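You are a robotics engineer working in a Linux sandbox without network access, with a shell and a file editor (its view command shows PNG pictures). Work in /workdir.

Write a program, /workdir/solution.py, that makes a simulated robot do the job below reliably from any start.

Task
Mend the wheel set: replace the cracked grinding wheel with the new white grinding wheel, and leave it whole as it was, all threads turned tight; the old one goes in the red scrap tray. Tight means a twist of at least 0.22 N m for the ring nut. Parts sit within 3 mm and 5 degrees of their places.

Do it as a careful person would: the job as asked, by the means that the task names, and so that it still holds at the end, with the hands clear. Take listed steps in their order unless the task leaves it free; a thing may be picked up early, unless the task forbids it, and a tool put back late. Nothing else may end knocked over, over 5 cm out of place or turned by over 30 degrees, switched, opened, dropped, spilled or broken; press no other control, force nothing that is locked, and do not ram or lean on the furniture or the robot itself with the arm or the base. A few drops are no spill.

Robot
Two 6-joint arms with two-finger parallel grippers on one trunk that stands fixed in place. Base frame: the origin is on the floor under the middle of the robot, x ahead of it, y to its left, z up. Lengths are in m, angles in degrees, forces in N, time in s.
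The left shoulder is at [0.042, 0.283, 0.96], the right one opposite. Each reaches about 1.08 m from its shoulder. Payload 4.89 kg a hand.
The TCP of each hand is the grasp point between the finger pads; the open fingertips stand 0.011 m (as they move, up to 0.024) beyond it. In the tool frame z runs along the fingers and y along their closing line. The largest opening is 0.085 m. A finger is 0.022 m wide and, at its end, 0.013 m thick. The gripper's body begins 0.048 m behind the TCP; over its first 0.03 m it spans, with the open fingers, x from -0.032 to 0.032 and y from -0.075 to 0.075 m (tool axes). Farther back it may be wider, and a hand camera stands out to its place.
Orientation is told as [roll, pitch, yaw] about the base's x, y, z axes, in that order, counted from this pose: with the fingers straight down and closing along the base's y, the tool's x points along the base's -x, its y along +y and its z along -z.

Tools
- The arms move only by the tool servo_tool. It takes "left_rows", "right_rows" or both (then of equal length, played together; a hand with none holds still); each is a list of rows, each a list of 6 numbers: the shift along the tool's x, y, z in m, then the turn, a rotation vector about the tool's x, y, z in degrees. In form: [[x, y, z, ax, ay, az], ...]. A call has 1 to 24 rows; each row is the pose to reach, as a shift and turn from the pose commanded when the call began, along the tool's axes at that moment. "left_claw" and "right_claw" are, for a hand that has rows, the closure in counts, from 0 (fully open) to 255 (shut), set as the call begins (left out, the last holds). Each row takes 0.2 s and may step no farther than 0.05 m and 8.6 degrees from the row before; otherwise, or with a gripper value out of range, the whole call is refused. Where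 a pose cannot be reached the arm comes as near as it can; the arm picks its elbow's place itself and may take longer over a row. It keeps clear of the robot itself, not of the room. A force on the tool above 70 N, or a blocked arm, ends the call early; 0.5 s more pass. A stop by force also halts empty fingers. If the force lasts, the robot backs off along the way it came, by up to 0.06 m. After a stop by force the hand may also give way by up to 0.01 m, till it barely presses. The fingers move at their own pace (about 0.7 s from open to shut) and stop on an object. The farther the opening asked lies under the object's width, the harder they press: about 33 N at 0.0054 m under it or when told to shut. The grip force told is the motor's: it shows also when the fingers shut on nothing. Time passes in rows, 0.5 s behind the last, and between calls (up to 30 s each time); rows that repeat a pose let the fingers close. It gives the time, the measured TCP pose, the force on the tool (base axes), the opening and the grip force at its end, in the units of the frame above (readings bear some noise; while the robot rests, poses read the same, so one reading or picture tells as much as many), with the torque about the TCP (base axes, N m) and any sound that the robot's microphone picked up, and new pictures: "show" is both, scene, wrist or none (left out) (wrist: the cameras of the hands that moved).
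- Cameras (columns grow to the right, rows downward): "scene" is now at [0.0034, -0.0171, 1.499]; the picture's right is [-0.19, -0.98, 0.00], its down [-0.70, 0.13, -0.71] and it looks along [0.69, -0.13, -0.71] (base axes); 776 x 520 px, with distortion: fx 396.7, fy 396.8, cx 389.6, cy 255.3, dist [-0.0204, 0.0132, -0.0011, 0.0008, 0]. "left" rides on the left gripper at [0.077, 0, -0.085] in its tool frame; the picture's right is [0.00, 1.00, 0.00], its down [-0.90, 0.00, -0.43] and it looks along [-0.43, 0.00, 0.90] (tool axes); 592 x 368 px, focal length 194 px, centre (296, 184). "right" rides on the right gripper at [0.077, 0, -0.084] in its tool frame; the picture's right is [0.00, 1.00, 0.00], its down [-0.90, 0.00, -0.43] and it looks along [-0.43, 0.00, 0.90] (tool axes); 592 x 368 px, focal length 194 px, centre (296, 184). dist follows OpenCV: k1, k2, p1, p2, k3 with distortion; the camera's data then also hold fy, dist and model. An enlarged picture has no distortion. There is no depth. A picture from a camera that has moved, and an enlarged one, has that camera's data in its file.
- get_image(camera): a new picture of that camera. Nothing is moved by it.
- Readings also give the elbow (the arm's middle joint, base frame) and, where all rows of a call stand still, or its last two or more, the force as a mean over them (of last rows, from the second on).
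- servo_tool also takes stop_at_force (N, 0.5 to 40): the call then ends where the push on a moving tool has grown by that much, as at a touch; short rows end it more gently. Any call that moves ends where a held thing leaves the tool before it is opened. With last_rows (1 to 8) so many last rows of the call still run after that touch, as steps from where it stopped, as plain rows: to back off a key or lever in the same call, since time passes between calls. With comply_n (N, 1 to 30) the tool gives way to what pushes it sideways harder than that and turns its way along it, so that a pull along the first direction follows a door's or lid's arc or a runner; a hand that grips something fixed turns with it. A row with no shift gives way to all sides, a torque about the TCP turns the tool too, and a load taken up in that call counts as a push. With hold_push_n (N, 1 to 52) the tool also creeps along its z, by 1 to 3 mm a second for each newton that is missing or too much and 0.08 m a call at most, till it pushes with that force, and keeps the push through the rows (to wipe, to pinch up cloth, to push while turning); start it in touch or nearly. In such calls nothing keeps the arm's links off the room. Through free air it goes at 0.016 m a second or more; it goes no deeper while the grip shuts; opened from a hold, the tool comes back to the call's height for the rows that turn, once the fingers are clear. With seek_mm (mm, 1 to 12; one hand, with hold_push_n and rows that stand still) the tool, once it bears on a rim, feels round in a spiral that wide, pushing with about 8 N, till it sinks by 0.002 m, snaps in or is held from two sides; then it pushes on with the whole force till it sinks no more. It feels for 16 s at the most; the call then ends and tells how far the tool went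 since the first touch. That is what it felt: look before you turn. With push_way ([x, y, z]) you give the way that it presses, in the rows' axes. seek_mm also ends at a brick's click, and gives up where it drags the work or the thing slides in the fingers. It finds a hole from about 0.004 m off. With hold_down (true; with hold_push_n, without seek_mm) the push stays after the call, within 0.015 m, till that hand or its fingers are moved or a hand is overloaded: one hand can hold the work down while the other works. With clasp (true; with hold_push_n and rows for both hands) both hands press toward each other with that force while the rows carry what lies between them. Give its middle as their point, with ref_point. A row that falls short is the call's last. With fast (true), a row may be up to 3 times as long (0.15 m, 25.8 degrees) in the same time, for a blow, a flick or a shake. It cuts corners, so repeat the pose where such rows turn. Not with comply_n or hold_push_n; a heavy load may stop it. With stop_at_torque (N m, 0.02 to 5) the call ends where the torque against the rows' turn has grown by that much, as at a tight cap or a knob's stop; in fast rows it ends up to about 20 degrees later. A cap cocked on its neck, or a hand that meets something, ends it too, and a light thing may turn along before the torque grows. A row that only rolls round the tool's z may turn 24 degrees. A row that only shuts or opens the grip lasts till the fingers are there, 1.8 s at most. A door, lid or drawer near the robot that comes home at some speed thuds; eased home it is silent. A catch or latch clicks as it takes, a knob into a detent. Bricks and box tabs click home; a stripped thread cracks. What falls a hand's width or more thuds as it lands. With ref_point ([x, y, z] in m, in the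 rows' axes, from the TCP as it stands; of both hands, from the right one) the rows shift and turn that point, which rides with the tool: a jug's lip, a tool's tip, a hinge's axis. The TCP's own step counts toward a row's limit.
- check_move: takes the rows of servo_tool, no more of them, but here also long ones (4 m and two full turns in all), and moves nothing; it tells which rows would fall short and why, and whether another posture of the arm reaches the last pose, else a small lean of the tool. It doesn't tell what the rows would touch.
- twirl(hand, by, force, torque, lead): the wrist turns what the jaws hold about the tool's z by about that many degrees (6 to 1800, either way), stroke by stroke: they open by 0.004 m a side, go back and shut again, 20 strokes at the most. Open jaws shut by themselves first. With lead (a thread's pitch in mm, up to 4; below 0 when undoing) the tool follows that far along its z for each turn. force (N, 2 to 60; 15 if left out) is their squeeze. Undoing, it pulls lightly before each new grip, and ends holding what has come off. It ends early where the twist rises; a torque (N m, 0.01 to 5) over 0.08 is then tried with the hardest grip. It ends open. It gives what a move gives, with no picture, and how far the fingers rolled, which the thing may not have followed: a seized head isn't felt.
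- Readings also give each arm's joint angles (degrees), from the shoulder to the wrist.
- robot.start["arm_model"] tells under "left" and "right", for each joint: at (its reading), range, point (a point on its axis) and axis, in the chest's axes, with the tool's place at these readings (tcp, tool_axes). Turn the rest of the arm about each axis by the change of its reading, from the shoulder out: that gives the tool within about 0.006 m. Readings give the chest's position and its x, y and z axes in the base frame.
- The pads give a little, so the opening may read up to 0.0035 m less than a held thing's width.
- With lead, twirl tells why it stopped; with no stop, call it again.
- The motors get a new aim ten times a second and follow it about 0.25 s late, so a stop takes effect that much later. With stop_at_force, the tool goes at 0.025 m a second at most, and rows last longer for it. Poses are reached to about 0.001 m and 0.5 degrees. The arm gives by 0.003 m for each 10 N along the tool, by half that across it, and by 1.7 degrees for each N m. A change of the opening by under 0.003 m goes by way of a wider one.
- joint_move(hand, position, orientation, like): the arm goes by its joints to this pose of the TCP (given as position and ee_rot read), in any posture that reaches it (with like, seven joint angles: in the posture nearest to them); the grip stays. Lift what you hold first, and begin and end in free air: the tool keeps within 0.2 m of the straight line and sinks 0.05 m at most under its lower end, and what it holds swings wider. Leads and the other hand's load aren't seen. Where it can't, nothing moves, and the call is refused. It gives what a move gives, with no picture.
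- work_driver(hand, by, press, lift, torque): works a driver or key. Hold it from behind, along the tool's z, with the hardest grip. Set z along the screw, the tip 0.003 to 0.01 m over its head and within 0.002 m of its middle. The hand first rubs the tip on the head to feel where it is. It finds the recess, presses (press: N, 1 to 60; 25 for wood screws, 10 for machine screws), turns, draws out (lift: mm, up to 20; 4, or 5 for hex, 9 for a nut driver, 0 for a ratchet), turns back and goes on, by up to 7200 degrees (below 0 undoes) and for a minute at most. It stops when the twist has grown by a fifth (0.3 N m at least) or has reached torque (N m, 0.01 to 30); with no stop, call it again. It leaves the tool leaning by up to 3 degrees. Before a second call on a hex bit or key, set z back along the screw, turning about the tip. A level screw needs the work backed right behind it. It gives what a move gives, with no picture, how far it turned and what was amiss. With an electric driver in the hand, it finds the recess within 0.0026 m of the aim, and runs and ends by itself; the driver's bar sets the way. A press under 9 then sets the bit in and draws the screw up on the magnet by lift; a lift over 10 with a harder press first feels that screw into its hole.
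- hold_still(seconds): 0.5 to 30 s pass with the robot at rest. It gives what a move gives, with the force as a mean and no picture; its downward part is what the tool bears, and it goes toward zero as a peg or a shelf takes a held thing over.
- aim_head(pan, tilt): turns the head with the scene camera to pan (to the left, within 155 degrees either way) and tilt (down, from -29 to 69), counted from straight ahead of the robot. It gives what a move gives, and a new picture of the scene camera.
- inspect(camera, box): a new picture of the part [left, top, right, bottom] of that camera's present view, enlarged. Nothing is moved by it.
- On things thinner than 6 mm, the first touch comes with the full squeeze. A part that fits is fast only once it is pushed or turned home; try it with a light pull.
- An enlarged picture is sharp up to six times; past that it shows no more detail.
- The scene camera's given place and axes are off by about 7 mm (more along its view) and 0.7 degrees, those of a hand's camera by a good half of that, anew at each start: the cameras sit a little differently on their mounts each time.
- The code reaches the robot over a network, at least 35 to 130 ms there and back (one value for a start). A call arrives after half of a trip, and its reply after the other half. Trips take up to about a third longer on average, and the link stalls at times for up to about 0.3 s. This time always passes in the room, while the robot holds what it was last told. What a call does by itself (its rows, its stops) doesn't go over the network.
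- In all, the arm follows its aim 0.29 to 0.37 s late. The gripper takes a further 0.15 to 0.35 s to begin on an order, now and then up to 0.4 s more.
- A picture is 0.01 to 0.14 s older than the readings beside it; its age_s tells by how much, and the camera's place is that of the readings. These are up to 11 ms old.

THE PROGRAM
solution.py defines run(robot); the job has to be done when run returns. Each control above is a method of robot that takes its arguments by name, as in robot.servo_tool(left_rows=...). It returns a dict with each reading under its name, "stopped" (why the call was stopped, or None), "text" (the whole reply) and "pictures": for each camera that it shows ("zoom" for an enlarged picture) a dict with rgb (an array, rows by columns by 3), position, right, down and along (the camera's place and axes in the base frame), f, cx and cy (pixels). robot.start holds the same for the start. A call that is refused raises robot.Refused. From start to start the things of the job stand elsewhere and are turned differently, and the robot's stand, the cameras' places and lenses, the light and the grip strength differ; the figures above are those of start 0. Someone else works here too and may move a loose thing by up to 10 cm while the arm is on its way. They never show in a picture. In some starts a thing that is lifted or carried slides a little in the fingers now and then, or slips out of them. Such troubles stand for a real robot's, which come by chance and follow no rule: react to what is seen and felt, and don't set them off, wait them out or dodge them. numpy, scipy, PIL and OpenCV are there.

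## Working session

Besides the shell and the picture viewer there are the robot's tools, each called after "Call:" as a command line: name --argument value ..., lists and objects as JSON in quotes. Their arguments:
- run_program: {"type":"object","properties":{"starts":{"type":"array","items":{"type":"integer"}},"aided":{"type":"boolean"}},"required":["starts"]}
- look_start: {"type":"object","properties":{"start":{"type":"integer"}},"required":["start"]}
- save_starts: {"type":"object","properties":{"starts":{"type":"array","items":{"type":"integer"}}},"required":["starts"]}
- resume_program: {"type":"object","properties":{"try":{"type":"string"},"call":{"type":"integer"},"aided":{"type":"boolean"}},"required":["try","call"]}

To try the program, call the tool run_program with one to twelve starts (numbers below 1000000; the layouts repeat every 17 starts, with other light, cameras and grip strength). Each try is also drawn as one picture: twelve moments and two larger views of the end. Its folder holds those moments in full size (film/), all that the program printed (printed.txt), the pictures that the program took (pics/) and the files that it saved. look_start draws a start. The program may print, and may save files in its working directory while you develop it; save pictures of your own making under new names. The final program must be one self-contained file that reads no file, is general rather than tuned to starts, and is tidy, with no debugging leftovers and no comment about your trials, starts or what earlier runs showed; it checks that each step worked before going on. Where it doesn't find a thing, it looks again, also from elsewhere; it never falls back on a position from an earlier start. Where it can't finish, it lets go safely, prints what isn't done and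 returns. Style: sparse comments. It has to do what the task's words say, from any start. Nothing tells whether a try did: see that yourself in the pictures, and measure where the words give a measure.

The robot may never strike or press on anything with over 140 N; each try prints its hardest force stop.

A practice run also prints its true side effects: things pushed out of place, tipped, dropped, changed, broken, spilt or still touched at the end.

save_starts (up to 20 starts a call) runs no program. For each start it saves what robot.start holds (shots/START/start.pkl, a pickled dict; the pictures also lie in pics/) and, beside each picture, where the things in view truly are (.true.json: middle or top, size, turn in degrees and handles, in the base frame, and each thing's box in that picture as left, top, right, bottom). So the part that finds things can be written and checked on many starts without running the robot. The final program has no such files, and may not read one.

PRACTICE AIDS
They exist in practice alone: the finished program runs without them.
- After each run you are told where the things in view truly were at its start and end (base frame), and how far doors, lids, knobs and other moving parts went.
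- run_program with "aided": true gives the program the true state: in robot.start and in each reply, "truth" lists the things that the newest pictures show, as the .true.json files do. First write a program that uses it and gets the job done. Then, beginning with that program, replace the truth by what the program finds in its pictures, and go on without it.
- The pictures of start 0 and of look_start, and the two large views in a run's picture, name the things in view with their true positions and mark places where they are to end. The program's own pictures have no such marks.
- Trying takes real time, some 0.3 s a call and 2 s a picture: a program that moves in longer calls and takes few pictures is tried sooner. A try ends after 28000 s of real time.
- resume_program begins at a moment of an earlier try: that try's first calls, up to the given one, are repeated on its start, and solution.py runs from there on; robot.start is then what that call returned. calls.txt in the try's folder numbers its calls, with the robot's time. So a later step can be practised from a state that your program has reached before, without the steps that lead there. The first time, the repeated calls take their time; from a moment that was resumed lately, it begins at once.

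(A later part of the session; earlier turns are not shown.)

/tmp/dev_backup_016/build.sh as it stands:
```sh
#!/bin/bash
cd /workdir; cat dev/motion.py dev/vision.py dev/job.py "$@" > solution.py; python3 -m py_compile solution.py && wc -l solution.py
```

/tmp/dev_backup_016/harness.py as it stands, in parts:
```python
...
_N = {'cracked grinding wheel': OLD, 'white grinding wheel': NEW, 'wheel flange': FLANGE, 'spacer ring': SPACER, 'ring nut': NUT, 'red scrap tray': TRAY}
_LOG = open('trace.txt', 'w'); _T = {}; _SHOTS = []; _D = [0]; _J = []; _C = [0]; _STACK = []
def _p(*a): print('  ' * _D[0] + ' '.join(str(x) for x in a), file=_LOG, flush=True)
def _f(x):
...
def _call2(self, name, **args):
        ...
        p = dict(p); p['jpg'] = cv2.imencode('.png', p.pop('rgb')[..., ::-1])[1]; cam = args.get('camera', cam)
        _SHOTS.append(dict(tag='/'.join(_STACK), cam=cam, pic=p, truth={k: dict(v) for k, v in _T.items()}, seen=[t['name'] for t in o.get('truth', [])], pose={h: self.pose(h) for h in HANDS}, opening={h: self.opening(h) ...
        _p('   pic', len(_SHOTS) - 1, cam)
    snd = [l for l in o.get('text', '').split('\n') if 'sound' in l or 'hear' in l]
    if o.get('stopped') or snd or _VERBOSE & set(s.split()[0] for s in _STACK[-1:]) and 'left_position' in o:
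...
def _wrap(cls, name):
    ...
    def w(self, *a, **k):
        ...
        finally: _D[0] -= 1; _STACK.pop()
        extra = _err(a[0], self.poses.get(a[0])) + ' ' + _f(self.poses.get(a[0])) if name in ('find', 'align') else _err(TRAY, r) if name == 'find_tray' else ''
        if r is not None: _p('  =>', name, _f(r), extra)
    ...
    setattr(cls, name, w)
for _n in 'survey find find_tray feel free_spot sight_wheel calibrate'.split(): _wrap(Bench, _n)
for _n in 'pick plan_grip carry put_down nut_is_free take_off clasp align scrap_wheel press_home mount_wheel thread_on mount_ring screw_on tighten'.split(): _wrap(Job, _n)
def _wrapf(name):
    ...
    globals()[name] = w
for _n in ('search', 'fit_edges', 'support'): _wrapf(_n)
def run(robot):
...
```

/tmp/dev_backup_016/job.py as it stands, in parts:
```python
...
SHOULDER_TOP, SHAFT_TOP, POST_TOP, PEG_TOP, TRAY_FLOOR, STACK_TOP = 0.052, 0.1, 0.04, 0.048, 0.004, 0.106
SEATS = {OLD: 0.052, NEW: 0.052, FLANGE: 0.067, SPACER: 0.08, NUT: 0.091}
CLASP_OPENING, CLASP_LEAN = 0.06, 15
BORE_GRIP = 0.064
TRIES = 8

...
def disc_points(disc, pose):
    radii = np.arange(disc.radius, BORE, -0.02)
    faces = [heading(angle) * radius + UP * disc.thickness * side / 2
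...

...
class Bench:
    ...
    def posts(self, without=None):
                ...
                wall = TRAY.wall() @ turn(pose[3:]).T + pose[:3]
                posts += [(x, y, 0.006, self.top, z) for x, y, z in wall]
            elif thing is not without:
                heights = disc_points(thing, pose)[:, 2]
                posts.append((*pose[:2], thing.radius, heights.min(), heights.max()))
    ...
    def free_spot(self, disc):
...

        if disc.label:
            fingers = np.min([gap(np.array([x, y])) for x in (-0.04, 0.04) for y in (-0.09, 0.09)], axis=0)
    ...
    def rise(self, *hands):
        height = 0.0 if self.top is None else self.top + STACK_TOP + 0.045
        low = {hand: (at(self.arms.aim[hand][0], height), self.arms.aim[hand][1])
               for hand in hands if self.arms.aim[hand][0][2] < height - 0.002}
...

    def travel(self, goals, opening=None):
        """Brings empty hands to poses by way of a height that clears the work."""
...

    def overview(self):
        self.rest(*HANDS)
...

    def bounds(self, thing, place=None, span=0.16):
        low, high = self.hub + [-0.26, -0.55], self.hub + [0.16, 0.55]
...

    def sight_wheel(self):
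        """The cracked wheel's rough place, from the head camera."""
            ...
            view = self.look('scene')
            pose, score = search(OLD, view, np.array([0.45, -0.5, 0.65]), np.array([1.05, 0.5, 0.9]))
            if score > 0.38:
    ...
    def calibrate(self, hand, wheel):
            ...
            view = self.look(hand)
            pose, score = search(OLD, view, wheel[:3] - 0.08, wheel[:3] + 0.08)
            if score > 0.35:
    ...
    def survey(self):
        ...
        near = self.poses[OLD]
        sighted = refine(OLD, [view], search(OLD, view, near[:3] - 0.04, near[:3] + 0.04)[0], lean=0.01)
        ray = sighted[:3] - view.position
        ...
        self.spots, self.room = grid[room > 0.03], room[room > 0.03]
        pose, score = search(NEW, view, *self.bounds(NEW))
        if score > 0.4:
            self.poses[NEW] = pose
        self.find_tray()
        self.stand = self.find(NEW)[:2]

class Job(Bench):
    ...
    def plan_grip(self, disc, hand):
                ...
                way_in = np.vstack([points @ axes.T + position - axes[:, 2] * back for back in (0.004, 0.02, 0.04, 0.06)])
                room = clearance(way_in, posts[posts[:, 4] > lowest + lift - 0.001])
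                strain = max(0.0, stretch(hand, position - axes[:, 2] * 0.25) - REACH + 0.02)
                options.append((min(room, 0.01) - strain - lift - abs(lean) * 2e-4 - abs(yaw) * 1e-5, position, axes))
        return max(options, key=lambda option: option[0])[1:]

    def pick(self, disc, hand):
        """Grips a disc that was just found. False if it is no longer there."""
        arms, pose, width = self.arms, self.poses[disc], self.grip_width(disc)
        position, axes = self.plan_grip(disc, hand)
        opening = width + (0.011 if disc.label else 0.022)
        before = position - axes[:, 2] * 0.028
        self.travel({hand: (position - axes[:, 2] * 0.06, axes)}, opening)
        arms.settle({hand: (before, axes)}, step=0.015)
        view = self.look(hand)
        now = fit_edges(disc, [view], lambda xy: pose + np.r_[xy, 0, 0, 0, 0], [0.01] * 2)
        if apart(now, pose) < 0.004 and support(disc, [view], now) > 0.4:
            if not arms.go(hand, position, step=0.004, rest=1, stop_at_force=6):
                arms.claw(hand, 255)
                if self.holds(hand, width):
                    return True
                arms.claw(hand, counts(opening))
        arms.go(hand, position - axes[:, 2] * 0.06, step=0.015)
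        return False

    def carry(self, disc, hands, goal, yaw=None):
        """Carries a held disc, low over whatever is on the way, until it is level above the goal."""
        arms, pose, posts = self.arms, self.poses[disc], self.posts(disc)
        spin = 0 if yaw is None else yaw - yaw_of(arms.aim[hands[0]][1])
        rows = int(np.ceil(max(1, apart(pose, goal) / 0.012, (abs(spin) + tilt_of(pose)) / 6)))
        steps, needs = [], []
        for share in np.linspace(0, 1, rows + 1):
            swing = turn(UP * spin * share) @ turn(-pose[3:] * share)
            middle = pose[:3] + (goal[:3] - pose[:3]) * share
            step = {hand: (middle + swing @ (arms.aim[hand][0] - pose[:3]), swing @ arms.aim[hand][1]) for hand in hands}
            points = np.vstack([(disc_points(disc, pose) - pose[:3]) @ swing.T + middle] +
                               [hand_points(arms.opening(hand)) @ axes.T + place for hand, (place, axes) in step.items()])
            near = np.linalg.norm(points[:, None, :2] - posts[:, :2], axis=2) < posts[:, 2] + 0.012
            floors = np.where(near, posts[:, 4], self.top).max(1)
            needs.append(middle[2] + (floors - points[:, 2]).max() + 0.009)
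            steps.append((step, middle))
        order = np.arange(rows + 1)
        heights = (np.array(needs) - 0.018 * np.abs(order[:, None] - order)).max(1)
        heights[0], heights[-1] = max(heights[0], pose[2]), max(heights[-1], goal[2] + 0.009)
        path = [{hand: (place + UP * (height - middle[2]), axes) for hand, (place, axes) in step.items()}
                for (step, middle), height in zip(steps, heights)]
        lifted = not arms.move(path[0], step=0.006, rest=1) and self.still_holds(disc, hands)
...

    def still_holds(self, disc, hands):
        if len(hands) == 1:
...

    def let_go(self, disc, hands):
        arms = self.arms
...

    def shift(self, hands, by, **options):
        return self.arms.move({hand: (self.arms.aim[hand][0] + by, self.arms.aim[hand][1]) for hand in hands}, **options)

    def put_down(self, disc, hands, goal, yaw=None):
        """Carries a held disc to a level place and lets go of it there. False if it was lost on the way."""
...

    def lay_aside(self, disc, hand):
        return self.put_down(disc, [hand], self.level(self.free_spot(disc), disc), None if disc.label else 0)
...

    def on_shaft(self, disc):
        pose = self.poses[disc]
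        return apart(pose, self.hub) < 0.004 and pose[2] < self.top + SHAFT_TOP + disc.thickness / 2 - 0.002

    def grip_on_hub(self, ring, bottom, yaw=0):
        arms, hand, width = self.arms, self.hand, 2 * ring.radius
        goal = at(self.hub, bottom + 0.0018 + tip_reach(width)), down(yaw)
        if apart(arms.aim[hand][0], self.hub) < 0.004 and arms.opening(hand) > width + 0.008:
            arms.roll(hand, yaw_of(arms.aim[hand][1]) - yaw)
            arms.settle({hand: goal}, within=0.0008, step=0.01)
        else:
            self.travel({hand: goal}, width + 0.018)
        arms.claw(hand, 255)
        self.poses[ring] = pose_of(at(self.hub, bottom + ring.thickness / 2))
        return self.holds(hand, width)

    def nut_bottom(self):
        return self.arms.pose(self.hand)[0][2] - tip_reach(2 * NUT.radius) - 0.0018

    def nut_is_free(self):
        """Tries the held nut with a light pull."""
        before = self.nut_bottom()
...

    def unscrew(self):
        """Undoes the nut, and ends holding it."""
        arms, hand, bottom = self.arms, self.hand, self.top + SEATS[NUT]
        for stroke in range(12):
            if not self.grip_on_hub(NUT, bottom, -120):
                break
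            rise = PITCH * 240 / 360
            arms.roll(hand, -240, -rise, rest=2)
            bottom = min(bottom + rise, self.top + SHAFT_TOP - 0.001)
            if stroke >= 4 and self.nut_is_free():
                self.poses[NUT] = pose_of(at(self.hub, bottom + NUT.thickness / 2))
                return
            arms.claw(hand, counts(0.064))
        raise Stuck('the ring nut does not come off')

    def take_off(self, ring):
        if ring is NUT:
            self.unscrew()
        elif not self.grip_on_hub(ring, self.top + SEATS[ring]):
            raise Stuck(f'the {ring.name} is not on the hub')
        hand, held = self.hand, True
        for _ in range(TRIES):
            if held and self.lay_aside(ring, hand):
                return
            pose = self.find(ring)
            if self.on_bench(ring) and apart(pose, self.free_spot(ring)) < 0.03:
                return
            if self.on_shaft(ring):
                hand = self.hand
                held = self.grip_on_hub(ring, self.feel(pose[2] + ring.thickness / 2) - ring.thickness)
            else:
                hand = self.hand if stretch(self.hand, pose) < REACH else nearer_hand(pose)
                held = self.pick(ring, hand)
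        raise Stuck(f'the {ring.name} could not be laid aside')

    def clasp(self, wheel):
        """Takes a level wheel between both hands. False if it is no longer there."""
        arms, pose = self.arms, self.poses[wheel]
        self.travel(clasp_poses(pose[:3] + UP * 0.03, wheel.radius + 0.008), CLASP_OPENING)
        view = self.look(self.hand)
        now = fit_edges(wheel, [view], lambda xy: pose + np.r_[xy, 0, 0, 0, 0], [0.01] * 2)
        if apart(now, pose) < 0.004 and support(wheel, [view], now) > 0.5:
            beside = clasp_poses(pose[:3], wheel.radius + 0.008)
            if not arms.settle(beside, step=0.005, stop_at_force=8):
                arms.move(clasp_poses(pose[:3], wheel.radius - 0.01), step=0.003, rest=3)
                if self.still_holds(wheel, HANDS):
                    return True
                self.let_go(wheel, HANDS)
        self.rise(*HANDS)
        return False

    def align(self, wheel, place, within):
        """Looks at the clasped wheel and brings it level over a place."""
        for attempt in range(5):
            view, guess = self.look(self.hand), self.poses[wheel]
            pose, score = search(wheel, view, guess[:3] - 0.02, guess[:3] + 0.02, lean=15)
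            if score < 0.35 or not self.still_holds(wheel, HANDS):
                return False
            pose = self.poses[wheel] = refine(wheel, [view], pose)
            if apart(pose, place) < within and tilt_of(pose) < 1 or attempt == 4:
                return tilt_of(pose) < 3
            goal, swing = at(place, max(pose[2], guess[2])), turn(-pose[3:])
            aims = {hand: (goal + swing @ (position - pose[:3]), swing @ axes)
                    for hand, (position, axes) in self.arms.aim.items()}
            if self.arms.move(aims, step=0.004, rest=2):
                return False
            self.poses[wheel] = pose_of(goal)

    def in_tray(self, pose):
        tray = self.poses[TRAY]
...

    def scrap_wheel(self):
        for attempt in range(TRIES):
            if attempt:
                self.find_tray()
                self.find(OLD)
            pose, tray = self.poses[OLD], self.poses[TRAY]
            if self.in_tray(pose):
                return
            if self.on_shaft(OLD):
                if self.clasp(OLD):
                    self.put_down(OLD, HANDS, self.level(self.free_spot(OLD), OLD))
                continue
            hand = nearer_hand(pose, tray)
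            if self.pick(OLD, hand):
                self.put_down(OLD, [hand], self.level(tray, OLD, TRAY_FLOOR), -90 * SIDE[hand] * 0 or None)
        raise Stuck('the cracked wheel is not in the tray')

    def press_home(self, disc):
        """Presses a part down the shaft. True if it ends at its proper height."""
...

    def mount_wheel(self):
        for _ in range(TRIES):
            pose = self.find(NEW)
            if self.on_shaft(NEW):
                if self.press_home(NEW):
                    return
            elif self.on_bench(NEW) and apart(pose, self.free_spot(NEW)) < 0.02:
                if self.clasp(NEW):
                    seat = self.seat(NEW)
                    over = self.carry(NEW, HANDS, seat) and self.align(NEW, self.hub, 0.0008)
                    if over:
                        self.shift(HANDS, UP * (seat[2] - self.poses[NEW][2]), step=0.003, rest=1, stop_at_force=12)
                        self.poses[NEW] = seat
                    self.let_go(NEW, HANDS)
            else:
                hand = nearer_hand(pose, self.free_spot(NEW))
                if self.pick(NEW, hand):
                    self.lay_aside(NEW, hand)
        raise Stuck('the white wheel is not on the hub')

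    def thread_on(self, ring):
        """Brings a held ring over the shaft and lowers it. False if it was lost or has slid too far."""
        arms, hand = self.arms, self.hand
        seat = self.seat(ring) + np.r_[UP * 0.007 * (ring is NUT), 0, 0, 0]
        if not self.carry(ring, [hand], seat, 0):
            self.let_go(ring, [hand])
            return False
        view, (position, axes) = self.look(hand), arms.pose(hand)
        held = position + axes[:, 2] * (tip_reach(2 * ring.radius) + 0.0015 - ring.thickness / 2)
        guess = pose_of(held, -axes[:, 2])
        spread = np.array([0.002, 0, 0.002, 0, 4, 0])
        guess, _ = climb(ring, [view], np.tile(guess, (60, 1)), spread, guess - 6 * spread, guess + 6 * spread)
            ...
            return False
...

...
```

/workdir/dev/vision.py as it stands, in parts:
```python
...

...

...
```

```bash
cd /workdir && python3 - <<'E'
p='dev/vision.py'; s=open(p).read()
s=s.replace("        self.clear = np.ones_like(self.light)\n","").replace("like = self.clear.copy()","like = np.ones_like(self.light)")
s=s.replace('''def off_circle(''','''def nudge(thing, views, pose, spread):
    """Climbs from a pose, only in the ways that `spread` leaves free."""
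    spread = np.array(spread, float)
    return climb(thing, views, np.tile(pose, (40, 1)), spread, lambda poses: np.clip(poses, pose - 6 * spread, pose + 6 * spread))


def off_circle(''')
open(p,'w').write(s)

p='dev/job.py'; s=open(p).read()
def sub(a,b,new):
    global s
    i=s.index(a); j=s.index(b,i); s=s[:i]+new+s[j:]
def rep(a,b):
    global s
    assert a in s,a
    s=s.replace(a,b)
s=s.replace('disc.label','disc.is_wheel')
rep("BORE_GRIP = 0.064\n","BORE, BORE_GRIP = 0.0155, 0.064\nBACK = 0.13\n")
rep("SEATS = {","CLEAR = 0.151\nSEATS = {")
rep("radii = np.arange(disc.radius, BORE, -0.02)","radii = np.linspace(disc.radius, BORE, 4)")
rep("self.top + STACK_TOP + 0.045\n        low","self.top + CLEAR\n        low")
rep("""                posts += [(x, y, 0.006, self.top, z) for x, y, z in wall]
""","""                posts += [(x, y, 0.006, self.top, z) for x, y, z in wall]
                posts.append((*pose[:2], TRAY.half[0], self.top, self.top + TRAY_FLOOR))
""")
sub("    def travel(","    def overview(",'''    def travel(self, goals, opening):
        """Brings empty hands to poses by way of a height that clears the work. Returns why it stopped, or None."""
        arms, height = self.arms, self.top + CLEAR
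        self.rest(*(hand for hand in HANDS if hand not in goals))
        self.rise(*goals)
        self.away |= set(goals)
        claws = {hand: counts(opening) for hand in goals}
        high = {hand: (at(position, max(position[2], height)), axes) for hand, (position, axes) in goals.items()}
        stopped = arms.settle(high, claws, within=0.002)
        if not stopped and any(position[2] < height for position, _ in goals.values()):
            stopped = arms.settle(goals, step=0.02, stop_at_force=10)
        return stopped

    def look(self, camera):
        return View(self.arms.call('get_image', camera=camera)['pictures'][camera], self.mounts[camera])

    def hand_for(self, place):
        return self.hand if stretch(self.hand, place) < REACH else nearer_hand(place)

    def look_at(self, place, yaw, height=0.14):
        """A hand camera's picture of a place, aslant so that the metal does not glare."""
        hand = self.hand_for(place)
        axes = down(yaw * SIDE[hand])
        position = place[:3] + axes[:, 0] * 0.025 + UP * height
        position[0] = min(position[0], self.hub[0] + BACK - 0.09)
        position[2] = max(position[2], self.top + CLEAR)
        self.travel({hand: (position, axes)}, 0.085)
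        return self.look(hand)

''')
sub("    def bounds(","    def sight_wheel(",'''    def spot(self, thing, views):
        """Searches pictures for a thing that rests on the bench or on something else."""
        low, high = at(self.hub + [-0.215, -0.55], self.top - 0.001), at(self.hub + [BACK, 0.55], self.top + 0.002)
        if thing is TRAY:
            return search(thing, views, low, high)
        posts = self.posts(thing)

        def floor(poses):
            under = np.hypot(poses[:, :1] - posts[:, 0], poses[:, 1:2] - posts[:, 1]) < posts[:, 2] + thing.radius
            return np.where(under, posts[:, 4], self.top).max(1) + 0.004

        return search(thing, views, low, high + UP * STACK_TOP, 45 if thing.is_wheel else 90, floor)

    def places_to_look(self, disc):
        if disc in self.poses:
            yield self.poses[disc]
        pose, score = self.spot(disc, [self.overview()])
        if score > 0.25:
            yield pose
        for offset in ((0, 0), (-0.12, 0), (0.04, 0.14), (0.04, -0.14), (-0.12, 0.22), (-0.12, -0.22), (0, 0.4), (0, -0.4)):
            yield at(self.hub + offset, self.top + 0.03)

    def look_round(self, disc, place):
        views = [self.look_at(place, 90)]
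        for yaw in (0, -90):
            views.append(self.look_at(place, yaw))
            pose, score = self.spot(disc, views)
            if score > 0.45:
                break
        return score, pose, views

    def find(self, disc):
        """Finds a disc however it lies: where it was, where the head sees it, or else anywhere on the bench."""
        sightings = []
        for place in self.places_to_look(disc):
            score, pose, views = self.look_round(disc, place)
            if score > 0.12 and apart(pose, place) > 0.04:
                score, pose, views = self.look_round(disc, pose)
            sightings.append((score, pose, views))
            if score > 0.33:
                break
        score, pose, views = max(sightings, key=lambda sighting: sighting[0])
        if score < 0.2:
            self.poses.pop(disc, None)
            raise Stuck(f'the {disc.name} is not to be found')
        pose = refine(disc, views, pose) if tilt_of(pose) < 45 else pose_of(pose[:3], axis_of(pose))
        if tilt_of(pose) < 6 and abs(pose[2] - self.level(pose, disc)[2]) < 0.0025:
            near = pose[:2]
            pose = fit_edges(disc, views, lambda xy: self.level(near + xy, disc), [0.01] * 2)
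        self.poses[disc] = pose
        return pose

    def still_there(self, disc, hand):
        """Whether the hand's camera shows the disc where it was found."""
        pose = self.poses[disc]
        now, score = nudge(disc, [self.look(hand)], pose, [0.002, 0.002, 0, 0, 0, 0])
        return score > 0.2 and apart(now, pose) < 0.005

    def find_tray(self):
        pose, score = self.spot(TRAY, [self.overview()])
        for offset in ((-0.05, 0.25), (-0.05, -0.25)):
            if score < 0.5:
                pose, score = self.spot(TRAY, [self.look_at(at(self.hub + offset, self.top), 0, 0.3)])
        if score < 0.5:
            raise Stuck('the scrap tray is not to be found')
        self.poses[TRAY] = pose
        return pose

''')
rep("search(OLD, view, np.array([0.45","search(OLD, [view], np.array([0.45")
rep("search(OLD, view, wheel[:3] - 0.08","search(OLD, [view], wheel[:3] - 0.08")
rep("search(OLD, view, near[:3] - 0.04","search(OLD, [view], near[:3] - 0.04")
rep("""        pose, score = search(NEW, view, *self.bounds(NEW))
        if score > 0.4:
            self.poses[NEW] = pose
        self.find_tray()
""","""        low = at(self.hub + [-0.2, -0.55], self.top)
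        pose, score = search(NEW, [view], low, low + [0.2 + BACK, 1.1, STACK_TOP])
        self.stand = pose[:2]
        if score > 0.4:
            self.poses[NEW] = pose
        self.find_tray()
""")
rep("""                room = clearance(way_in, posts[posts[:, 4] > lowest + lift - 0.001])
""","""                room = clearance(way_in, posts[posts[:, 4] > lowest + lift - 0.001])
                room = min(room, self.hub[0] + BACK + 0.01 - way_in[:, 0].max())
""")
sub("    def pick(","    def still_holds(",'''    def pick(self, disc, hand):
        """Grips a disc that was just found. False if it is no longer there."""
        arms, width = self.arms, self.grip_width(disc)
        position, axes = self.plan_grip(disc, hand)
        opening = width + (0.011 if disc.is_wheel else 0.022)
        if not self.travel({hand: (position - axes[:, 2] * 0.06, axes)}, opening):
            stopped = arms.settle({hand: (position - axes[:, 2] * 0.028, axes)}, step=0.015, stop_at_force=10)
            if not stopped and self.still_there(disc, hand) and not arms.go(hand, position, step=0.004, rest=1, stop_at_force=6):
                arms.claw(hand, 255)
                if self.holds(hand, width):
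                    return True
                arms.claw(hand, counts(opening))
        self.back_off(hand)
        return False

    def carry(self, disc, hands, goal, yaw=None):
        """Carries a held disc, low over whatever is on the way, until it is above the goal. False if it fell short."""
        arms, pose, posts = self.arms, self.poses[disc], self.posts(disc)
        grips = {hand: arms.aim[hand] for hand in hands}
        spin = 0 if yaw is None else yaw - yaw_of(grips[hands[0]][1])
        righting = -pose[3:] * min(1, 60 / max(tilt_of(pose), 1))
        rows = int(np.ceil(max(1, apart(pose, goal) / 0.012, (abs(spin) + np.linalg.norm(righting)) / 6)))
        steps, needs = [], []
        for share in np.linspace(0, 1, rows + 1):
            swing = turn(UP * spin * share) @ turn(righting * share)
            middle = pose[:3] + (goal[:3] - pose[:3]) * share
            step = {hand: (middle + swing @ (place - pose[:3]), swing @ axes) for hand, (place, axes) in grips.items()}
            points = np.vstack([(disc_points(disc, pose) - pose[:3]) @ swing.T + middle] +
                               [hand_points(arms.opening(hand)) @ axes.T + place for hand, (place, axes) in step.items()])
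            near = np.linalg.norm(points[:, None, :2] - posts[:, :2], axis=2) < posts[:, 2] + 0.012
            floors = np.where(near, posts[:, 4], self.top).max(1)
            needs.append(middle[2] + (floors - points[:, 2]).max() + 0.01)
            steps.append((step, middle))
        order = np.arange(rows + 1)
        heights = (np.array(needs) - 0.018 * np.abs(order[:, None] - order)).max(1)
        heights[0], heights[-1] = max(heights[0], pose[2]), max(heights[-1], goal[2] + 0.01)
        path = [{hand: (place + UP * (height - middle[2]), axes) for hand, (place, axes) in step.items()}
                for (step, middle), height in zip(steps, heights)]
        lifted = not arms.move(path[0], step=0.006, rest=1) and self.still_holds(disc, hands)
        if lifted and not arms.play({hand: [step[hand] for step in path[1:] + path[-1:] * 2] for hand in hands}):
            self.poses[disc] = pose_of(at(goal, heights[-1]))
            return self.still_holds(disc, hands)
        self.poses[disc] = pose_of(pose[:3] + np.mean([arms.pose(hand)[0] - grips[hand][0] for hand in hands], axis=0))
        return False

''')
sub("    def let_go(","    def shift(",'''    def back_off(self, hand):
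        position, axes = self.arms.aim[hand]
        self.arms.go(hand, position - axes[:, 2] * 0.03, step=0.01)
        self.rise(hand)

    def let_go(self, disc, hands):
        arms = self.arms
        if len(hands) == 1:
            arms.claw(hands[0], counts(self.grip_width(disc) + (0.011 if disc.is_wheel else 0.016)))
            self.back_off(hands[0])
        else:
            wide = {hand: (arms.pose(hand)[0] + [0, 0.012 * SIDE[hand], 0], arms.aim[hand][1]) for hand in hands}
            if arms.move(wide, step=0.003):
                arms.move(wide, step=0.003)
            self.rise(*hands)

''')
sub("    def put_down(","    def lay_aside(",'''    def set_down(self, disc, hands):
        """Lowers a disc, if it is still held, until it touches something, and lets go."""
        pose = self.poses[disc]
        if self.still_holds(disc, hands):
            self.shift(hands, UP * (self.level(pose, disc)[2] - pose[2] - 0.002), step=0.002, rest=1, stop_at_force=4)
        self.poses[disc] = self.level(pose, disc)
        self.let_go(disc, hands)

    def put_down(self, disc, hands, goal, yaw=None):
        """Carries a held disc to a place and lets go of it there. False if it did not get there."""
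        arrived = self.carry(disc, hands, goal, yaw)
        self.set_down(disc, hands)
        return arrived

''')
sub("    def grip_on_hub(","    def nut_bottom(",'''    def grip_on_hub(self, ring, bottom, yaw=0):
        """Grips the ring whose underside is at this height on the shaft, clear of the part below."""
        arms, hand, width = self.arms, self.hand, 2 * ring.radius
        goal = at(self.hub, bottom + 0.0018 + tip_reach(width)), down(yaw)
        self.poses[ring] = pose_of(at(self.hub, bottom + ring.thickness / 2))
        if np.linalg.norm(arms.aim[hand][0] - goal[0]) < 0.01 and arms.opening(hand) > width + 0.008:
            stopped = arms.roll(hand, yaw_of(arms.aim[hand][1]) - yaw) or arms.settle({hand: goal}, step=0.01)
        else:
            stopped = self.travel({hand: goal}, width + 0.018)
        if not stopped:
            arms.claw(hand, 255)
            if self.holds(hand, width):
                return True
        self.let_go(ring, [hand])
        return False

''')
sub("    def unscrew(","    def clasp(",'''    def unscrew(self):
        """Undoes the nut, and ends holding it."""
        arms, hand, bottom, rise = self.arms, self.hand, self.top + SEATS[NUT], PITCH * 240 / 360
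        for stroke in range(14):
            if self.grip_on_hub(NUT, bottom, -120):
                arms.roll(hand, -240, -rise, rest=2)
                bottom = min(bottom + rise, self.top + SHAFT_TOP - 0.001)
                if stroke >= 4 and self.nut_is_free():
                    self.poses[NUT] = pose_of(at(self.hub, bottom + NUT.thickness / 2))
                    return True
                arms.claw(hand, counts(0.064))
            elif not self.on_shaft(NUT, self.find(NUT)):
                return False
            else:
                bottom = self.feel(bottom + NUT.thickness) - NUT.thickness
        raise Stuck('the ring nut does not come off')

    def regrip(self, ring):
        """Grips a ring that was found on the shaft, at the height where the fingers feel it."""
        return self.grip_on_hub(ring, self.feel(self.poses[ring][2] + ring.thickness / 2) - ring.thickness)

    def take_off(self, ring):
        hand = self.hand
        held = self.unscrew() if ring is NUT else self.grip_on_hub(ring, self.top + SEATS[ring])
        for _ in range(TRIES):
            if held:
                self.lay_aside(ring, hand)
            pose = self.find(ring)
            if self.on_bench(ring) and apart(pose, self.free_spot(ring)) < 0.03:
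                return
            hand = self.hand_for(pose)
            held = self.regrip(ring) if self.on_shaft(ring, pose) else self.pick(ring, hand)
        raise Stuck(f'the {ring.name} could not be laid aside')

''')
rep("""    def on_shaft(self, disc):
        pose = self.poses[disc]
""","""    def on_shaft(self, disc, pose):
""")
sub("    def clasp(","    def in_tray(",'''    def clasp(self, wheel):
        """Takes a level wheel between both hands. False if it is no longer there."""
        arms, middle = self.arms, self.poses[wheel][:3]
        above, beside = (clasp_poses(middle + UP * height, wheel.radius + 0.008) for height in (0.03, 0))
        if not self.travel(above, CLASP_OPENING) and self.still_there(wheel, self.hand):
            if not arms.settle(beside, step=0.005, stop_at_force=8):
                arms.move(clasp_poses(middle, wheel.radius - 0.01), step=0.003, rest=3)
                if self.still_holds(wheel, HANDS):
                    return True
                self.let_go(wheel, HANDS)
        self.rise(*HANDS)
        return False

    def align(self, wheel):
        """Looks at the clasped wheel and brings it level over the shaft."""
        for attempt in range(5):
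            view, guess = self.look(self.hand), self.poses[wheel]
            pose, score = search(wheel, [view], guess[:3] - [0.02, 0.02, 0.04], guess[:3] + [0.02, 0.02, 0.01], lean=15)
            if score < 0.35 or not self.still_holds(wheel, HANDS):
                return False
            pose = self.poses[wheel] = refine(wheel, [view], pose)
            if apart(pose, self.hub) < 0.0008 and tilt_of(pose) < 1 or attempt == 4:
                return tilt_of(pose) < 3
            goal, swing = at(self.hub, max(pose[2], guess[2])), turn(-pose[3:])
            aims = {hand: (goal + swing @ (position - pose[:3]), swing @ axes)
                    for hand, (position, axes) in self.arms.aim.items()}
            if self.arms.move(aims, step=0.004, rest=2):
                return False
            self.poses[wheel] = pose_of(goal)

''')
sub("    def scrap_wheel(","    def press_home(",'''    def scrap_wheel(self):
        for _ in range(TRIES):
            tray, pose = self.find_tray(), self.find(OLD)
            if self.in_tray(pose):
                return
            if self.on_shaft(OLD, pose):
                if self.clasp(OLD):
                    self.put_down(OLD, HANDS, self.level(self.free_spot(OLD), OLD))
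            else:
                hand = nearer_hand(pose, tray)
                if self.pick(OLD, hand):
                    self.put_down(OLD, [hand], self.level(tray, OLD, TRAY_FLOOR))
        raise Stuck('the cracked wheel is not in the tray')

''')
sub("    def mount_wheel(","    def twist(",'''    def mount_wheel(self):
        seat = self.seat(NEW)
        for _ in range(TRIES + 2):
            pose = self.find(NEW)
            if self.on_shaft(NEW, pose):
                if self.press_home(NEW):
                    return
            elif self.on_bench(NEW) and apart(pose, self.free_spot(NEW)) < 0.02:
                if not self.clasp(NEW):
                    continue
                if self.carry(NEW, HANDS, seat) and self.align(NEW):
                    self.shift(HANDS, UP * (seat[2] - self.poses[NEW][2]), step=0.003, rest=1, stop_at_force=12)
                    self.poses[NEW] = seat
                    self.let_go(NEW, HANDS)
                else:
                    self.set_down(NEW, HANDS)
            else:
                hand = nearer_hand(pose, self.free_spot(NEW))
                if self.pick(NEW, hand):
                    self.lay_aside(NEW, hand)
        raise Stuck('the white wheel is not on the hub')

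    def in_hand(self, ring):
        """Where a held ring should be, and where the camera shows it. It can slide and swivel between the pads."""
        view, (position, axes) = self.look(self.hand), self.arms.pose(self.hand)
        held = pose_of(position + axes[:, 2] * (tip_reach(2 * ring.radius) + 0.0015 - ring.thickness / 2), -axes[:, 2])
        fits = [fit_edges(ring, [view], lambda v: guess + [v[0], 0, v[1], 0, v[2], 0], [0.005, 0.005, 5])
                for guess in (held, nudge(ring, [view], held, [0.002, 0, 0.002, 0, 5, 0])[0])]
        return held, fits[support(ring, [view], fits[1]) > support(ring, [view], fits[0]) + 0.08]

    def thread_on(self, ring):
        """Brings a held ring over the shaft and lowers it. False if it was lost or has slid too far."""
        arms, hand = self.arms, self.hand
        seat = self.seat(ring) + np.r_[UP * 0.007 * (ring is NUT), 0, 0, 0]
        if not self.carry(ring, [hand], seat, 0):
            self.set_down(ring, [hand])
            return False
        held, pose = self.in_hand(ring)
        if tilt_of(pose) > 10 or apart(pose, held) > 0.007:
            self.shift([hand], UP * 0.012)
            self.poses[ring] = pose_of(held[:3] + UP * 0.012)
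            self.lay_aside(ring, hand)
            return False
        height = max(pose[2], self.top + SHAFT_TOP + 0.006 + ring.thickness / 2)
        arms.settle({hand: (arms.pose(hand)[0] + at(self.hub, height) - pose[:3], down())}, step=0.004)
        self.shift([hand], UP * (seat[2] - height - 0.002), step=0.003, rest=1, stop_at_force=4 if ring is NUT else 10)
        self.poses[ring] = seat
        if ring is NUT:
            arms.claw(hand, counts(0.066))
        else:
            self.let_go(ring, [hand])
        return True

    def mount_ring(self, ring):
        fasten = self.screw_on if ring is NUT else self.press_home
        for _ in range(TRIES):
            pose = self.find(ring)
            hand = self.hand_for(pose)
            if self.on_shaft(ring, pose):
                if fasten(ring):
                    return
                if self.regrip(ring):
                    self.lay_aside(ring, self.hand)
            elif self.pick(ring, hand):
                straight = tilt_of(pose) < 6 and self.arms.aim[hand][1][2, 2] < -0.99
                if not straight or hand != self.hand:
                    self.lay_aside(ring, hand)
                elif self.thread_on(ring) and fasten(ring):
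                    return
        raise Stuck(f'the {ring.name} is not in its place')

''')
rep("""        for index, (_, step) in enumerate(steps):""","""        steps += [('check the tray', self.scrap_wheel)]
        for index, (_, step) in enumerate(steps):""")
open(p,'w').write(s)

p='dev/harness.py'; s=open(p).read()
rep("    snd = [l for","""    for k in o:
        if k not in _KEYS: _KEYS.add(k); _C[0] > 1 and _p('   NEWKEY', k, str(o[k])[:80] if k not in ('truth', 'pictures') else '')
    if 'out of reach' in o.get('text', ''): _p('   REACH', [l for l in o['text'].split('\\n') if 'out of reach' in l])
    snd = [l for""")
rep("_STACK = []\n","_STACK = []; _KEYS = set()\n")
rep("'survey find find_tray feel free_spot sight_wheel calibrate'","'survey find find_tray feel free_spot sight_wheel calibrate still_there'")
rep("'pick plan_grip carry put_down nut_is_free","'pick plan_grip carry put_down in_hand regrip nut_is_free")
rep("_err(TRAY, r) if name == 'find_tray' else ''","_err(TRAY, r) if name == 'find_tray' else _err(a[0], r[0]) + _err(a[0], r[1]) if name == 'in_hand' else ''")
rep("('search', 'fit_edges', 'support')","('search', 'nudge', 'fit_edges', 'support')")
rep("hub=_J[0].hub))","hub=_J[0].hub, stand=_J[0].stand, poses={k.name: v for k, v in _J[0].poses.items()}))")
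open(p,'w').write(s)
E
dev/build.sh dev/harness.py; python3 -m pyflakes solution.py 2>&1 | head
```

```text
1187 solution.py
python3.13: No module named pyflakes
```

```bash
cd /workdir && wc -l dev/*.py | head -20; grep -n "def " dev/job.py | awk '{print $3}' | cut -d'(' -f1 | sort | uniq -d
```

```text
  140 dev/aided1.py
   72 dev/base.py
   19 dev/data.py
   68 dev/harness.py
  694 dev/job.py
   32 dev/kin.py
   25 dev/lib.py
   11 dev/mont.py
  149 dev/motion.py
    7 dev/show.py
   28 dev/t_head.py
  276 dev/vision.py
 1521 total
```

Call:
run_program --starts '[0,1,2,4,5,7,8,9,10,11,12,13]' --aided true

```text
start 0: the program ran to its end; ended at 528 s after 273 calls; force stops 0; side effects: none; picture: runs/017_start0/film.png
truly, at the start (base frame, m): wheel hub middle [0.818, -0.07, 0.791], turned -90.0 degrees; white grinding wheel middle [0.818, -0.31, 0.767], turned -90.0 degrees; wheel flange middle [0.818, -0.07, 0.793], turned -90.0 degrees; spacer ring middle [0.818, -0.07, 0.805], turned -90.0 degrees; ring nut middle [0.818, -0.07, 0.819], turned -90.0 degrees; cracked grinding wheel middle [0.818, -0.07, 0.779], turned -90.0 degrees; wheel scrap top [0.818, 0.19, 0.724], turned -90.0 degrees; red scrap tray middle [0.818, 0.19, 0.735], turned -90.0 degrees
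truly, at the end (base frame, m): wheel hub middle [0.818, -0.07, 0.791], turned -92.0 degrees; white grinding wheel middle [0.823, -0.07, 0.819], turned -88.0 degrees; wheel flange middle [0.687, -0.358, 0.726], turned -87.0 degrees; spacer ring middle [0.654, -0.285, 0.725], turned -88.0 degrees; ring nut middle [0.713, -0.224, 0.727], turned 147.0 degrees; cracked grinding wheel middle [0.814, 0.182, 0.731], turned -89.0 degrees; wheel scrap top [0.818, 0.19, 0.724], turned -90.0 degrees
Stopped: the white wheel is not on the hub. Not done: fit the white wheel, fit the flange, fit the spacer ring, fit the ring nut, check the tray.
calls 273 pics 59 time 528.0

start 1: the program ran to its end; ended at 835 s after 407 calls; force stops 0; side effects: none; picture: runs/017_start1/film.png
truly, at the start (base frame, m): wheel hub middle [0.718, 0.08, 0.791], turned -90.0 degrees; white grinding wheel middle [0.718, -0.16, 0.767], turned -90.0 degrees; wheel flange middle [0.718, 0.08, 0.793], turned -90.0 degrees; spacer ring middle [0.718, 0.08, 0.805], turned -90.0 degrees; ring nut middle [0.718, 0.08, 0.819], turned -90.0 degrees; cracked grinding wheel middle [0.718, 0.08, 0.779], turned -90.0 degrees; wheel scrap top [0.718, 0.34, 0.724], turned -90.0 degrees; red scrap tray middle [0.718, 0.34, 0.735], turned -90.0 degrees
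truly, at the end (base frame, m): wheel hub middle [0.718, 0.08, 0.791], turned -93.0 degrees; white grinding wheel middle [0.718, 0.08, 0.779], turned -95.0 degrees; wheel flange middle [0.718, 0.08, 0.793], turned -91.0 degrees; spacer ring middle [0.718, 0.08, 0.805], turned -91.0 degrees; ring nut middle [0.718, 0.08, 0.819], turned -31.0 degrees; cracked grinding wheel middle [0.717, 0.338, 0.731], turned -88.0 degrees; wheel scrap top [0.718, 0.34, 0.724], turned -90.0 degrees; red scrap tray middle [0.718, 0.34, 0.735], turned -90.0 degrees
The white wheel is on, the ring nut is tight and the cracked wheel is in the tray.
calls 407 pics 62 time 835.4

start 2: the program ran to its end; ended at 820 s after 408 calls; force stops 0; side effects: none; picture: runs/017_start2/film.png
truly, at the start (base frame, m): wheel hub middle [0.818, -0.02, 0.791], turned -90.0 degrees; white grinding wheel middle [0.818, -0.26, 0.767], turned -90.0 degrees; wheel flange middle [0.818, -0.02, 0.793], turned -90.0 degrees; spacer ring middle [0.818, -0.02, 0.805], turned -90.0 degrees; ring nut middle [0.818, -0.02, 0.819], turned -90.0 degrees; cracked grinding wheel middle [0.818, -0.02, 0.779], turned -90.0 degrees; wheel scrap top [0.818, 0.24, 0.724], turned -90.0 degrees; red scrap tray middle [0.818, 0.24, 0.735], turned -90.0 degrees
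truly, at the end (base frame, m): wheel hub middle [0.818, -0.02, 0.791], turned -93.0 degrees; white grinding wheel middle [0.818, -0.02, 0.779], turned -108.0 degrees; wheel flange middle [0.818, -0.02, 0.793], turned -91.0 degrees; spacer ring middle [0.818, -0.02, 0.805], turned -89.0 degrees; ring nut middle [0.818, -0.02, 0.819], turned -29.0 degrees; cracked grinding wheel middle [0.814, 0.242, 0.731], turned -87.0 degrees; wheel scrap top [0.818, 0.24, 0.724], turned -90.0 degrees
The white wheel is on, the ring nut is tight and the cracked wheel is in the tray.
calls 408 pics 74 time 819.7

start 4: the program ran to its end; ended at 810 s after 416 calls; force stops 0; side effects: none; picture: runs/017_start4/film.png
truly, at the start (base frame, m): wheel hub middle [0.718, -0.02, 0.791], turned -90.0 degrees; white grinding wheel middle [0.718, -0.26, 0.767], turned -90.0 degrees; wheel flange middle [0.718, -0.02, 0.793], turned -90.0 degrees; spacer ring middle [0.718, -0.02, 0.805], turned -90.0 degrees; ring nut middle [0.718, -0.02, 0.819], turned -90.0 degrees; cracked grinding wheel middle [0.718, -0.02, 0.779], turned -90.0 degrees; wheel scrap top [0.718, 0.24, 0.724], turned -90.0 degrees; red scrap tray middle [0.718, 0.24, 0.735], turned -90.0 degrees
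truly, at the end (base frame, m): wheel hub middle [0.718, -0.02, 0.791], turned -93.0 degrees; white grinding wheel middle [0.718, -0.02, 0.779], turned -93.0 degrees; wheel flange middle [0.718, -0.02, 0.793], turned -89.0 degrees; spacer ring middle [0.718, -0.02, 0.805], turned -89.0 degrees; ring nut middle [0.718, -0.02, 0.819], turned -27.0 degrees; cracked grinding wheel middle [0.719, 0.245, 0.731], turned -88.0 degrees; wheel scrap top [0.718, 0.24, 0.724], turned -90.0 degrees; red scrap tray middle [0.718, 0.24, 0.735], turned -90.0 degrees
The white wheel is on, the ring nut is tight and the cracked wheel is in the tray.
calls 416 pics 67 time 810.4

start 5: the program ran to its end; ended at 831 s after 407 calls; force stops 0; side effects: none; picture: runs/017_start5/film.png
truly, at the start (base frame, m): wheel hub middle [0.768, -0.12, 0.791], turned -90.0 degrees; white grinding wheel middle [0.768, -0.36, 0.767], turned -90.0 degrees; wheel flange middle [0.768, -0.12, 0.793], turned -90.0 degrees; spacer ring middle [0.768, -0.12, 0.805], turned -90.0 degrees; ring nut middle [0.768, -0.12, 0.819], turned -90.0 degrees; cracked grinding wheel middle [0.768, -0.12, 0.779], turned -90.0 degrees; wheel scrap top [0.768, 0.14, 0.724], turned -90.0 degrees; red scrap tray middle [0.768, 0.14, 0.735], turned -90.0 degrees
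truly, at the end (base frame, m): wheel hub middle [0.768, -0.12, 0.791], turned -90.0 degrees; white grinding wheel middle [0.768, -0.12, 0.779], turned -75.0 degrees; wheel flange middle [0.639, -0.407, 0.726], turned -87.0 degrees; spacer ring middle [0.599, -0.332, 0.725], turned -87.0 degrees; ring nut middle [0.664, -0.276, 0.727], turned 149.0 degrees; cracked grinding wheel middle [0.766, 0.14, 0.731], turned -87.0 degrees; wheel scrap top [0.768, 0.14, 0.724], turned -90.0 degrees; red scrap tray middle [0.768, 0.14, 0.735], turned -90.0 degrees
Stopped: the white wheel is not on the hub. Not done: fit the white wheel, fit the flange, fit the spacer ring, fit the ring nut, check the tray.
calls 407 pics 85 time 831.2

start 7: the program ran to its end; ended at 771 s after 389 calls; force stops 0; side effects: none; picture: runs/017_start7/film.png
truly, at the start (base frame, m): wheel hub middle [0.868, -0.07, 0.791], turned -90.0 degrees; white grinding wheel middle [0.868, -0.31, 0.767], turned -90.0 degrees; wheel flange middle [0.868, -0.07, 0.793], turned -90.0 degrees; spacer ring middle [0.868, -0.07, 0.805], turned -90.0 degrees; ring nut middle [0.868, -0.07, 0.819], turned -90.0 degrees; cracked grinding wheel middle [0.868, -0.07, 0.779], turned -90.0 degrees; wheel scrap top [0.868, 0.19, 0.724], turned -90.0 degrees; red scrap tray middle [0.868, 0.19, 0.735], turned -90.0 degrees
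truly, at the end (base frame, m): wheel hub middle [0.868, -0.07, 0.791], turned -93.0 degrees; white grinding wheel middle [0.868, -0.07, 0.779], turned -92.0 degrees; wheel flange middle [0.868, -0.07, 0.793], turned -90.0 degrees; spacer ring middle [0.868, -0.07, 0.805], turned -90.0 degrees; ring nut middle [0.868, -0.07, 0.819], turned -30.0 degrees; cracked grinding wheel middle [0.865, 0.188, 0.731], turned -88.0 degrees; wheel scrap top [0.868, 0.19, 0.724], turned -90.0 degrees
The white wheel is on, the ring nut is tight and the cracked wheel is in the tray.
calls 389 pics 61 time 771.4

start 8: the program ran to its end; ended at 780 s after 394 calls; force stops 0; side effects: none; picture: runs/017_start8/film.png
truly, at the start (base frame, m): wheel hub middle [0.868, -0.07, 0.791], turned -90.0 degrees; white grinding wheel middle [0.868, -0.31, 0.767], turned -90.0 degrees; wheel flange middle [0.868, -0.07, 0.793], turned -90.0 degrees; spacer ring middle [0.868, -0.07, 0.805], turned -90.0 degrees; ring nut middle [0.868, -0.07, 0.819], turned -90.0 degrees; cracked grinding wheel middle [0.868, -0.07, 0.779], turned -90.0 degrees; wheel scrap top [0.868, 0.19, 0.724], turned -90.0 degrees
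truly, at the end (base frame, m): wheel hub middle [0.868, -0.07, 0.791], turned -93.0 degrees; white grinding wheel middle [0.868, -0.07, 0.779], turned -100.0 degrees; wheel flange middle [0.868, -0.07, 0.793], turned -89.0 degrees; spacer ring middle [1.326, -0.361, 0.742], turned -53.0 degrees; ring nut middle [0.868, -0.07, 0.819], turned -22.0 degrees; cracked grinding wheel middle [0.863, 0.195, 0.731], turned -88.0 degrees; wheel scrap top [0.868, 0.19, 0.724], turned -90.0 degrees
The white wheel is on, the ring nut is tight and the cracked wheel is in the tray.
calls 394 pics 64 time 780.1

start 9: the program ran to its end; ended at 841 s after 427 calls; force stops 0; side effects: none; picture: runs/017_start9/film.png
truly, at the start (base frame, m): wheel hub middle [0.718, -0.02, 0.791], turned -90.0 degrees; white grinding wheel middle [0.718, -0.26, 0.767], turned -90.0 degrees; wheel flange middle [0.718, -0.02, 0.793], turned -90.0 degrees; spacer ring middle [0.718, -0.02, 0.805], turned -90.0 degrees; ring nut middle [0.718, -0.02, 0.819], turned -90.0 degrees; cracked grinding wheel middle [0.718, -0.02, 0.779], turned -90.0 degrees; wheel scrap top [0.718, 0.24, 0.724], turned -90.0 degrees; red scrap tray middle [0.718, 0.24, 0.735], turned -90.0 degrees
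truly, at the end (base frame, m): wheel hub middle [0.718, -0.02, 0.791], turned -93.0 degrees; white grinding wheel middle [0.718, -0.02, 0.779], turned -93.0 degrees; wheel flange middle [0.718, -0.02, 0.793], turned -88.0 degrees; spacer ring middle [0.718, -0.02, 0.805], turned -136.0 degrees; ring nut middle [0.718, -0.02, 0.819], turned -29.0 degrees; cracked grinding wheel middle [0.714, 0.24, 0.731], turned -85.0 degrees; wheel scrap top [0.718, 0.24, 0.724], turned -90.0 degrees; red scrap tray middle [0.718, 0.24, 0.735], turned -90.0 degrees
The white wheel is on, the ring nut is tight and the cracked wheel is in the tray.
calls 427 pics 74 time 840.6

start 10: the program ran to its end; ended at 901 s after 464 calls; force stops 0; side effects: none; picture: runs/017_start10/film.png
truly, at the start (base frame, m): wheel hub middle [0.818, -0.02, 0.791], turned -90.0 degrees; white grinding wheel middle [0.818, -0.26, 0.767], turned -90.0 degrees; wheel flange middle [0.818, -0.02, 0.793], turned -90.0 degrees; spacer ring middle [0.818, -0.02, 0.805], turned -90.0 degrees; ring nut middle [0.818, -0.02, 0.819], turned -90.0 degrees; cracked grinding wheel middle [0.818, -0.02, 0.779], turned -90.0 degrees; wheel scrap top [0.818, 0.24, 0.724], turned -90.0 degrees; red scrap tray middle [0.818, 0.24, 0.735], turned -90.0 degrees
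truly, at the end (base frame, m): wheel hub middle [0.818, -0.02, 0.791], turned -93.0 degrees; white grinding wheel middle [0.818, -0.02, 0.779], turned -93.0 degrees; wheel flange middle [0.818, -0.02, 0.793], turned 162.0 degrees; spacer ring middle [0.818, -0.02, 0.805], turned -90.0 degrees; ring nut middle [0.818, -0.02, 0.819], turned -34.0 degrees; cracked grinding wheel middle [0.814, 0.236, 0.731], turned -88.0 degrees; wheel scrap top [0.818, 0.24, 0.724], turned -90.0 degrees
The white wheel is on, the ring nut is tight and the cracked wheel is in the tray.
calls 464 pics 74 time 900.7

start 11: the program ran to its end; ended at 804 s after 439 calls; force stops 0; side effects: none; picture: runs/017_start11/film.png
truly, at the start (base frame, m): wheel hub middle [0.718, -0.07, 0.791], turned -90.0 degrees; white grinding wheel middle [0.718, -0.31, 0.767], turned -90.0 degrees; wheel flange middle [0.718, -0.07, 0.793], turned -90.0 degrees; spacer ring middle [0.718, -0.07, 0.805], turned -90.0 degrees; ring nut middle [0.718, -0.07, 0.819], turned -90.0 degrees; cracked grinding wheel middle [0.718, -0.07, 0.779], turned -90.0 degrees; wheel scrap top [0.718, 0.19, 0.724], turned -90.0 degrees; red scrap tray middle [0.718, 0.19, 0.735], turned -90.0 degrees
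truly, at the end (base frame, m): wheel hub middle [0.718, -0.07, 0.791], turned -93.0 degrees; white grinding wheel middle [0.718, -0.07, 0.779], turned -92.0 degrees; wheel flange middle [0.718, -0.07, 0.793], turned -90.0 degrees; spacer ring middle [0.718, -0.07, 0.805], turned -88.0 degrees; ring nut middle [0.718, -0.07, 0.819], turned -20.0 degrees; cracked grinding wheel middle [0.713, 0.191, 0.731], turned -87.0 degrees; wheel scrap top [0.718, 0.19, 0.724], turned -90.0 degrees; red scrap tray middle [0.718, 0.19, 0.735], turned -90.0 degrees
The white wheel is on, the ring nut is tight and the cracked wheel is in the tray.
calls 439 pics 67 time 804.3

start 12: the program ran to its end; ended at 727 s after 374 calls; force stops 0; side effects: none; picture: runs/017_start12/film.png
truly, at the start (base frame, m): wheel hub middle [0.768, 0.03, 0.791], turned -90.0 degrees; white grinding wheel middle [0.768, -0.21, 0.767], turned -90.0 degrees; wheel flange middle [0.768, 0.03, 0.793], turned -90.0 degrees; spacer ring middle [0.768, 0.03, 0.805], turned -90.0 degrees; ring nut middle [0.768, 0.03, 0.819], turned -90.0 degrees; cracked grinding wheel middle [0.768, 0.03, 0.779], turned -90.0 degrees; wheel scrap top [0.768, 0.29, 0.724], turned -90.0 degrees; red scrap tray middle [0.768, 0.29, 0.735], turned -90.0 degrees
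truly, at the end (base frame, m): wheel hub middle [0.768, 0.03, 0.791], turned -93.0 degrees; white grinding wheel middle [0.768, 0.03, 0.779], turned -95.0 degrees; wheel flange middle [0.768, 0.03, 0.793], turned -87.0 degrees; spacer ring middle [0.768, 0.03, 0.805], turned -91.0 degrees; ring nut middle [0.768, 0.03, 0.819], turned -41.0 degrees; cracked grinding wheel middle [0.764, 0.289, 0.731], turned -88.0 degrees; wheel scrap top [0.768, 0.29, 0.724], turned -90.0 degrees; red scrap tray middle [0.768, 0.29, 0.735], turned -90.0 degrees
The white wheel is on, the ring nut is tight and the cracked wheel is in the tray.
calls 374 pics 63 time 726.9

start 13: the program ran to its end; ended at 870 s after 438 calls; force stops 0; side effects: none; picture: runs/017_start13/film.png
truly, at the start (base frame, m): wheel hub middle [0.868, 0.03, 0.791], turned -90.0 degrees; white grinding wheel middle [0.868, -0.21, 0.767], turned -90.0 degrees; wheel flange middle [0.868, 0.03, 0.793], turned -90.0 degrees; spacer ring middle [0.868, 0.03, 0.805], turned -90.0 degrees; ring nut middle [0.868, 0.03, 0.819], turned -90.0 degrees; cracked grinding wheel middle [0.868, 0.03, 0.779], turned -90.0 degrees; wheel scrap top [0.868, 0.29, 0.724], turned -90.0 degrees; red scrap tray middle [0.868, 0.29, 0.735], turned -90.0 degrees
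truly, at the end (base frame, m): wheel hub middle [0.868, 0.03, 0.791], turned -90.0 degrees; white grinding wheel middle [0.867, 0.03, 0.779], turned -88.0 degrees; wheel flange middle [0.755, -0.245, 0.726], turned -49.0 degrees; spacer ring middle [0.698, -0.178, 0.725], turned -88.0 degrees; ring nut middle [0.764, -0.124, 0.727], turned -104.0 degrees; cracked grinding wheel middle [0.857, 0.289, 0.731], turned -89.0 degrees; wheel scrap top [0.868, 0.29, 0.724], turned -90.0 degrees
Stopped: the flange is not in its place. Not done: fit the flange, fit the spacer ring, fit the ring nut, check the tray.
calls 438 pics 83 time 869.8
```

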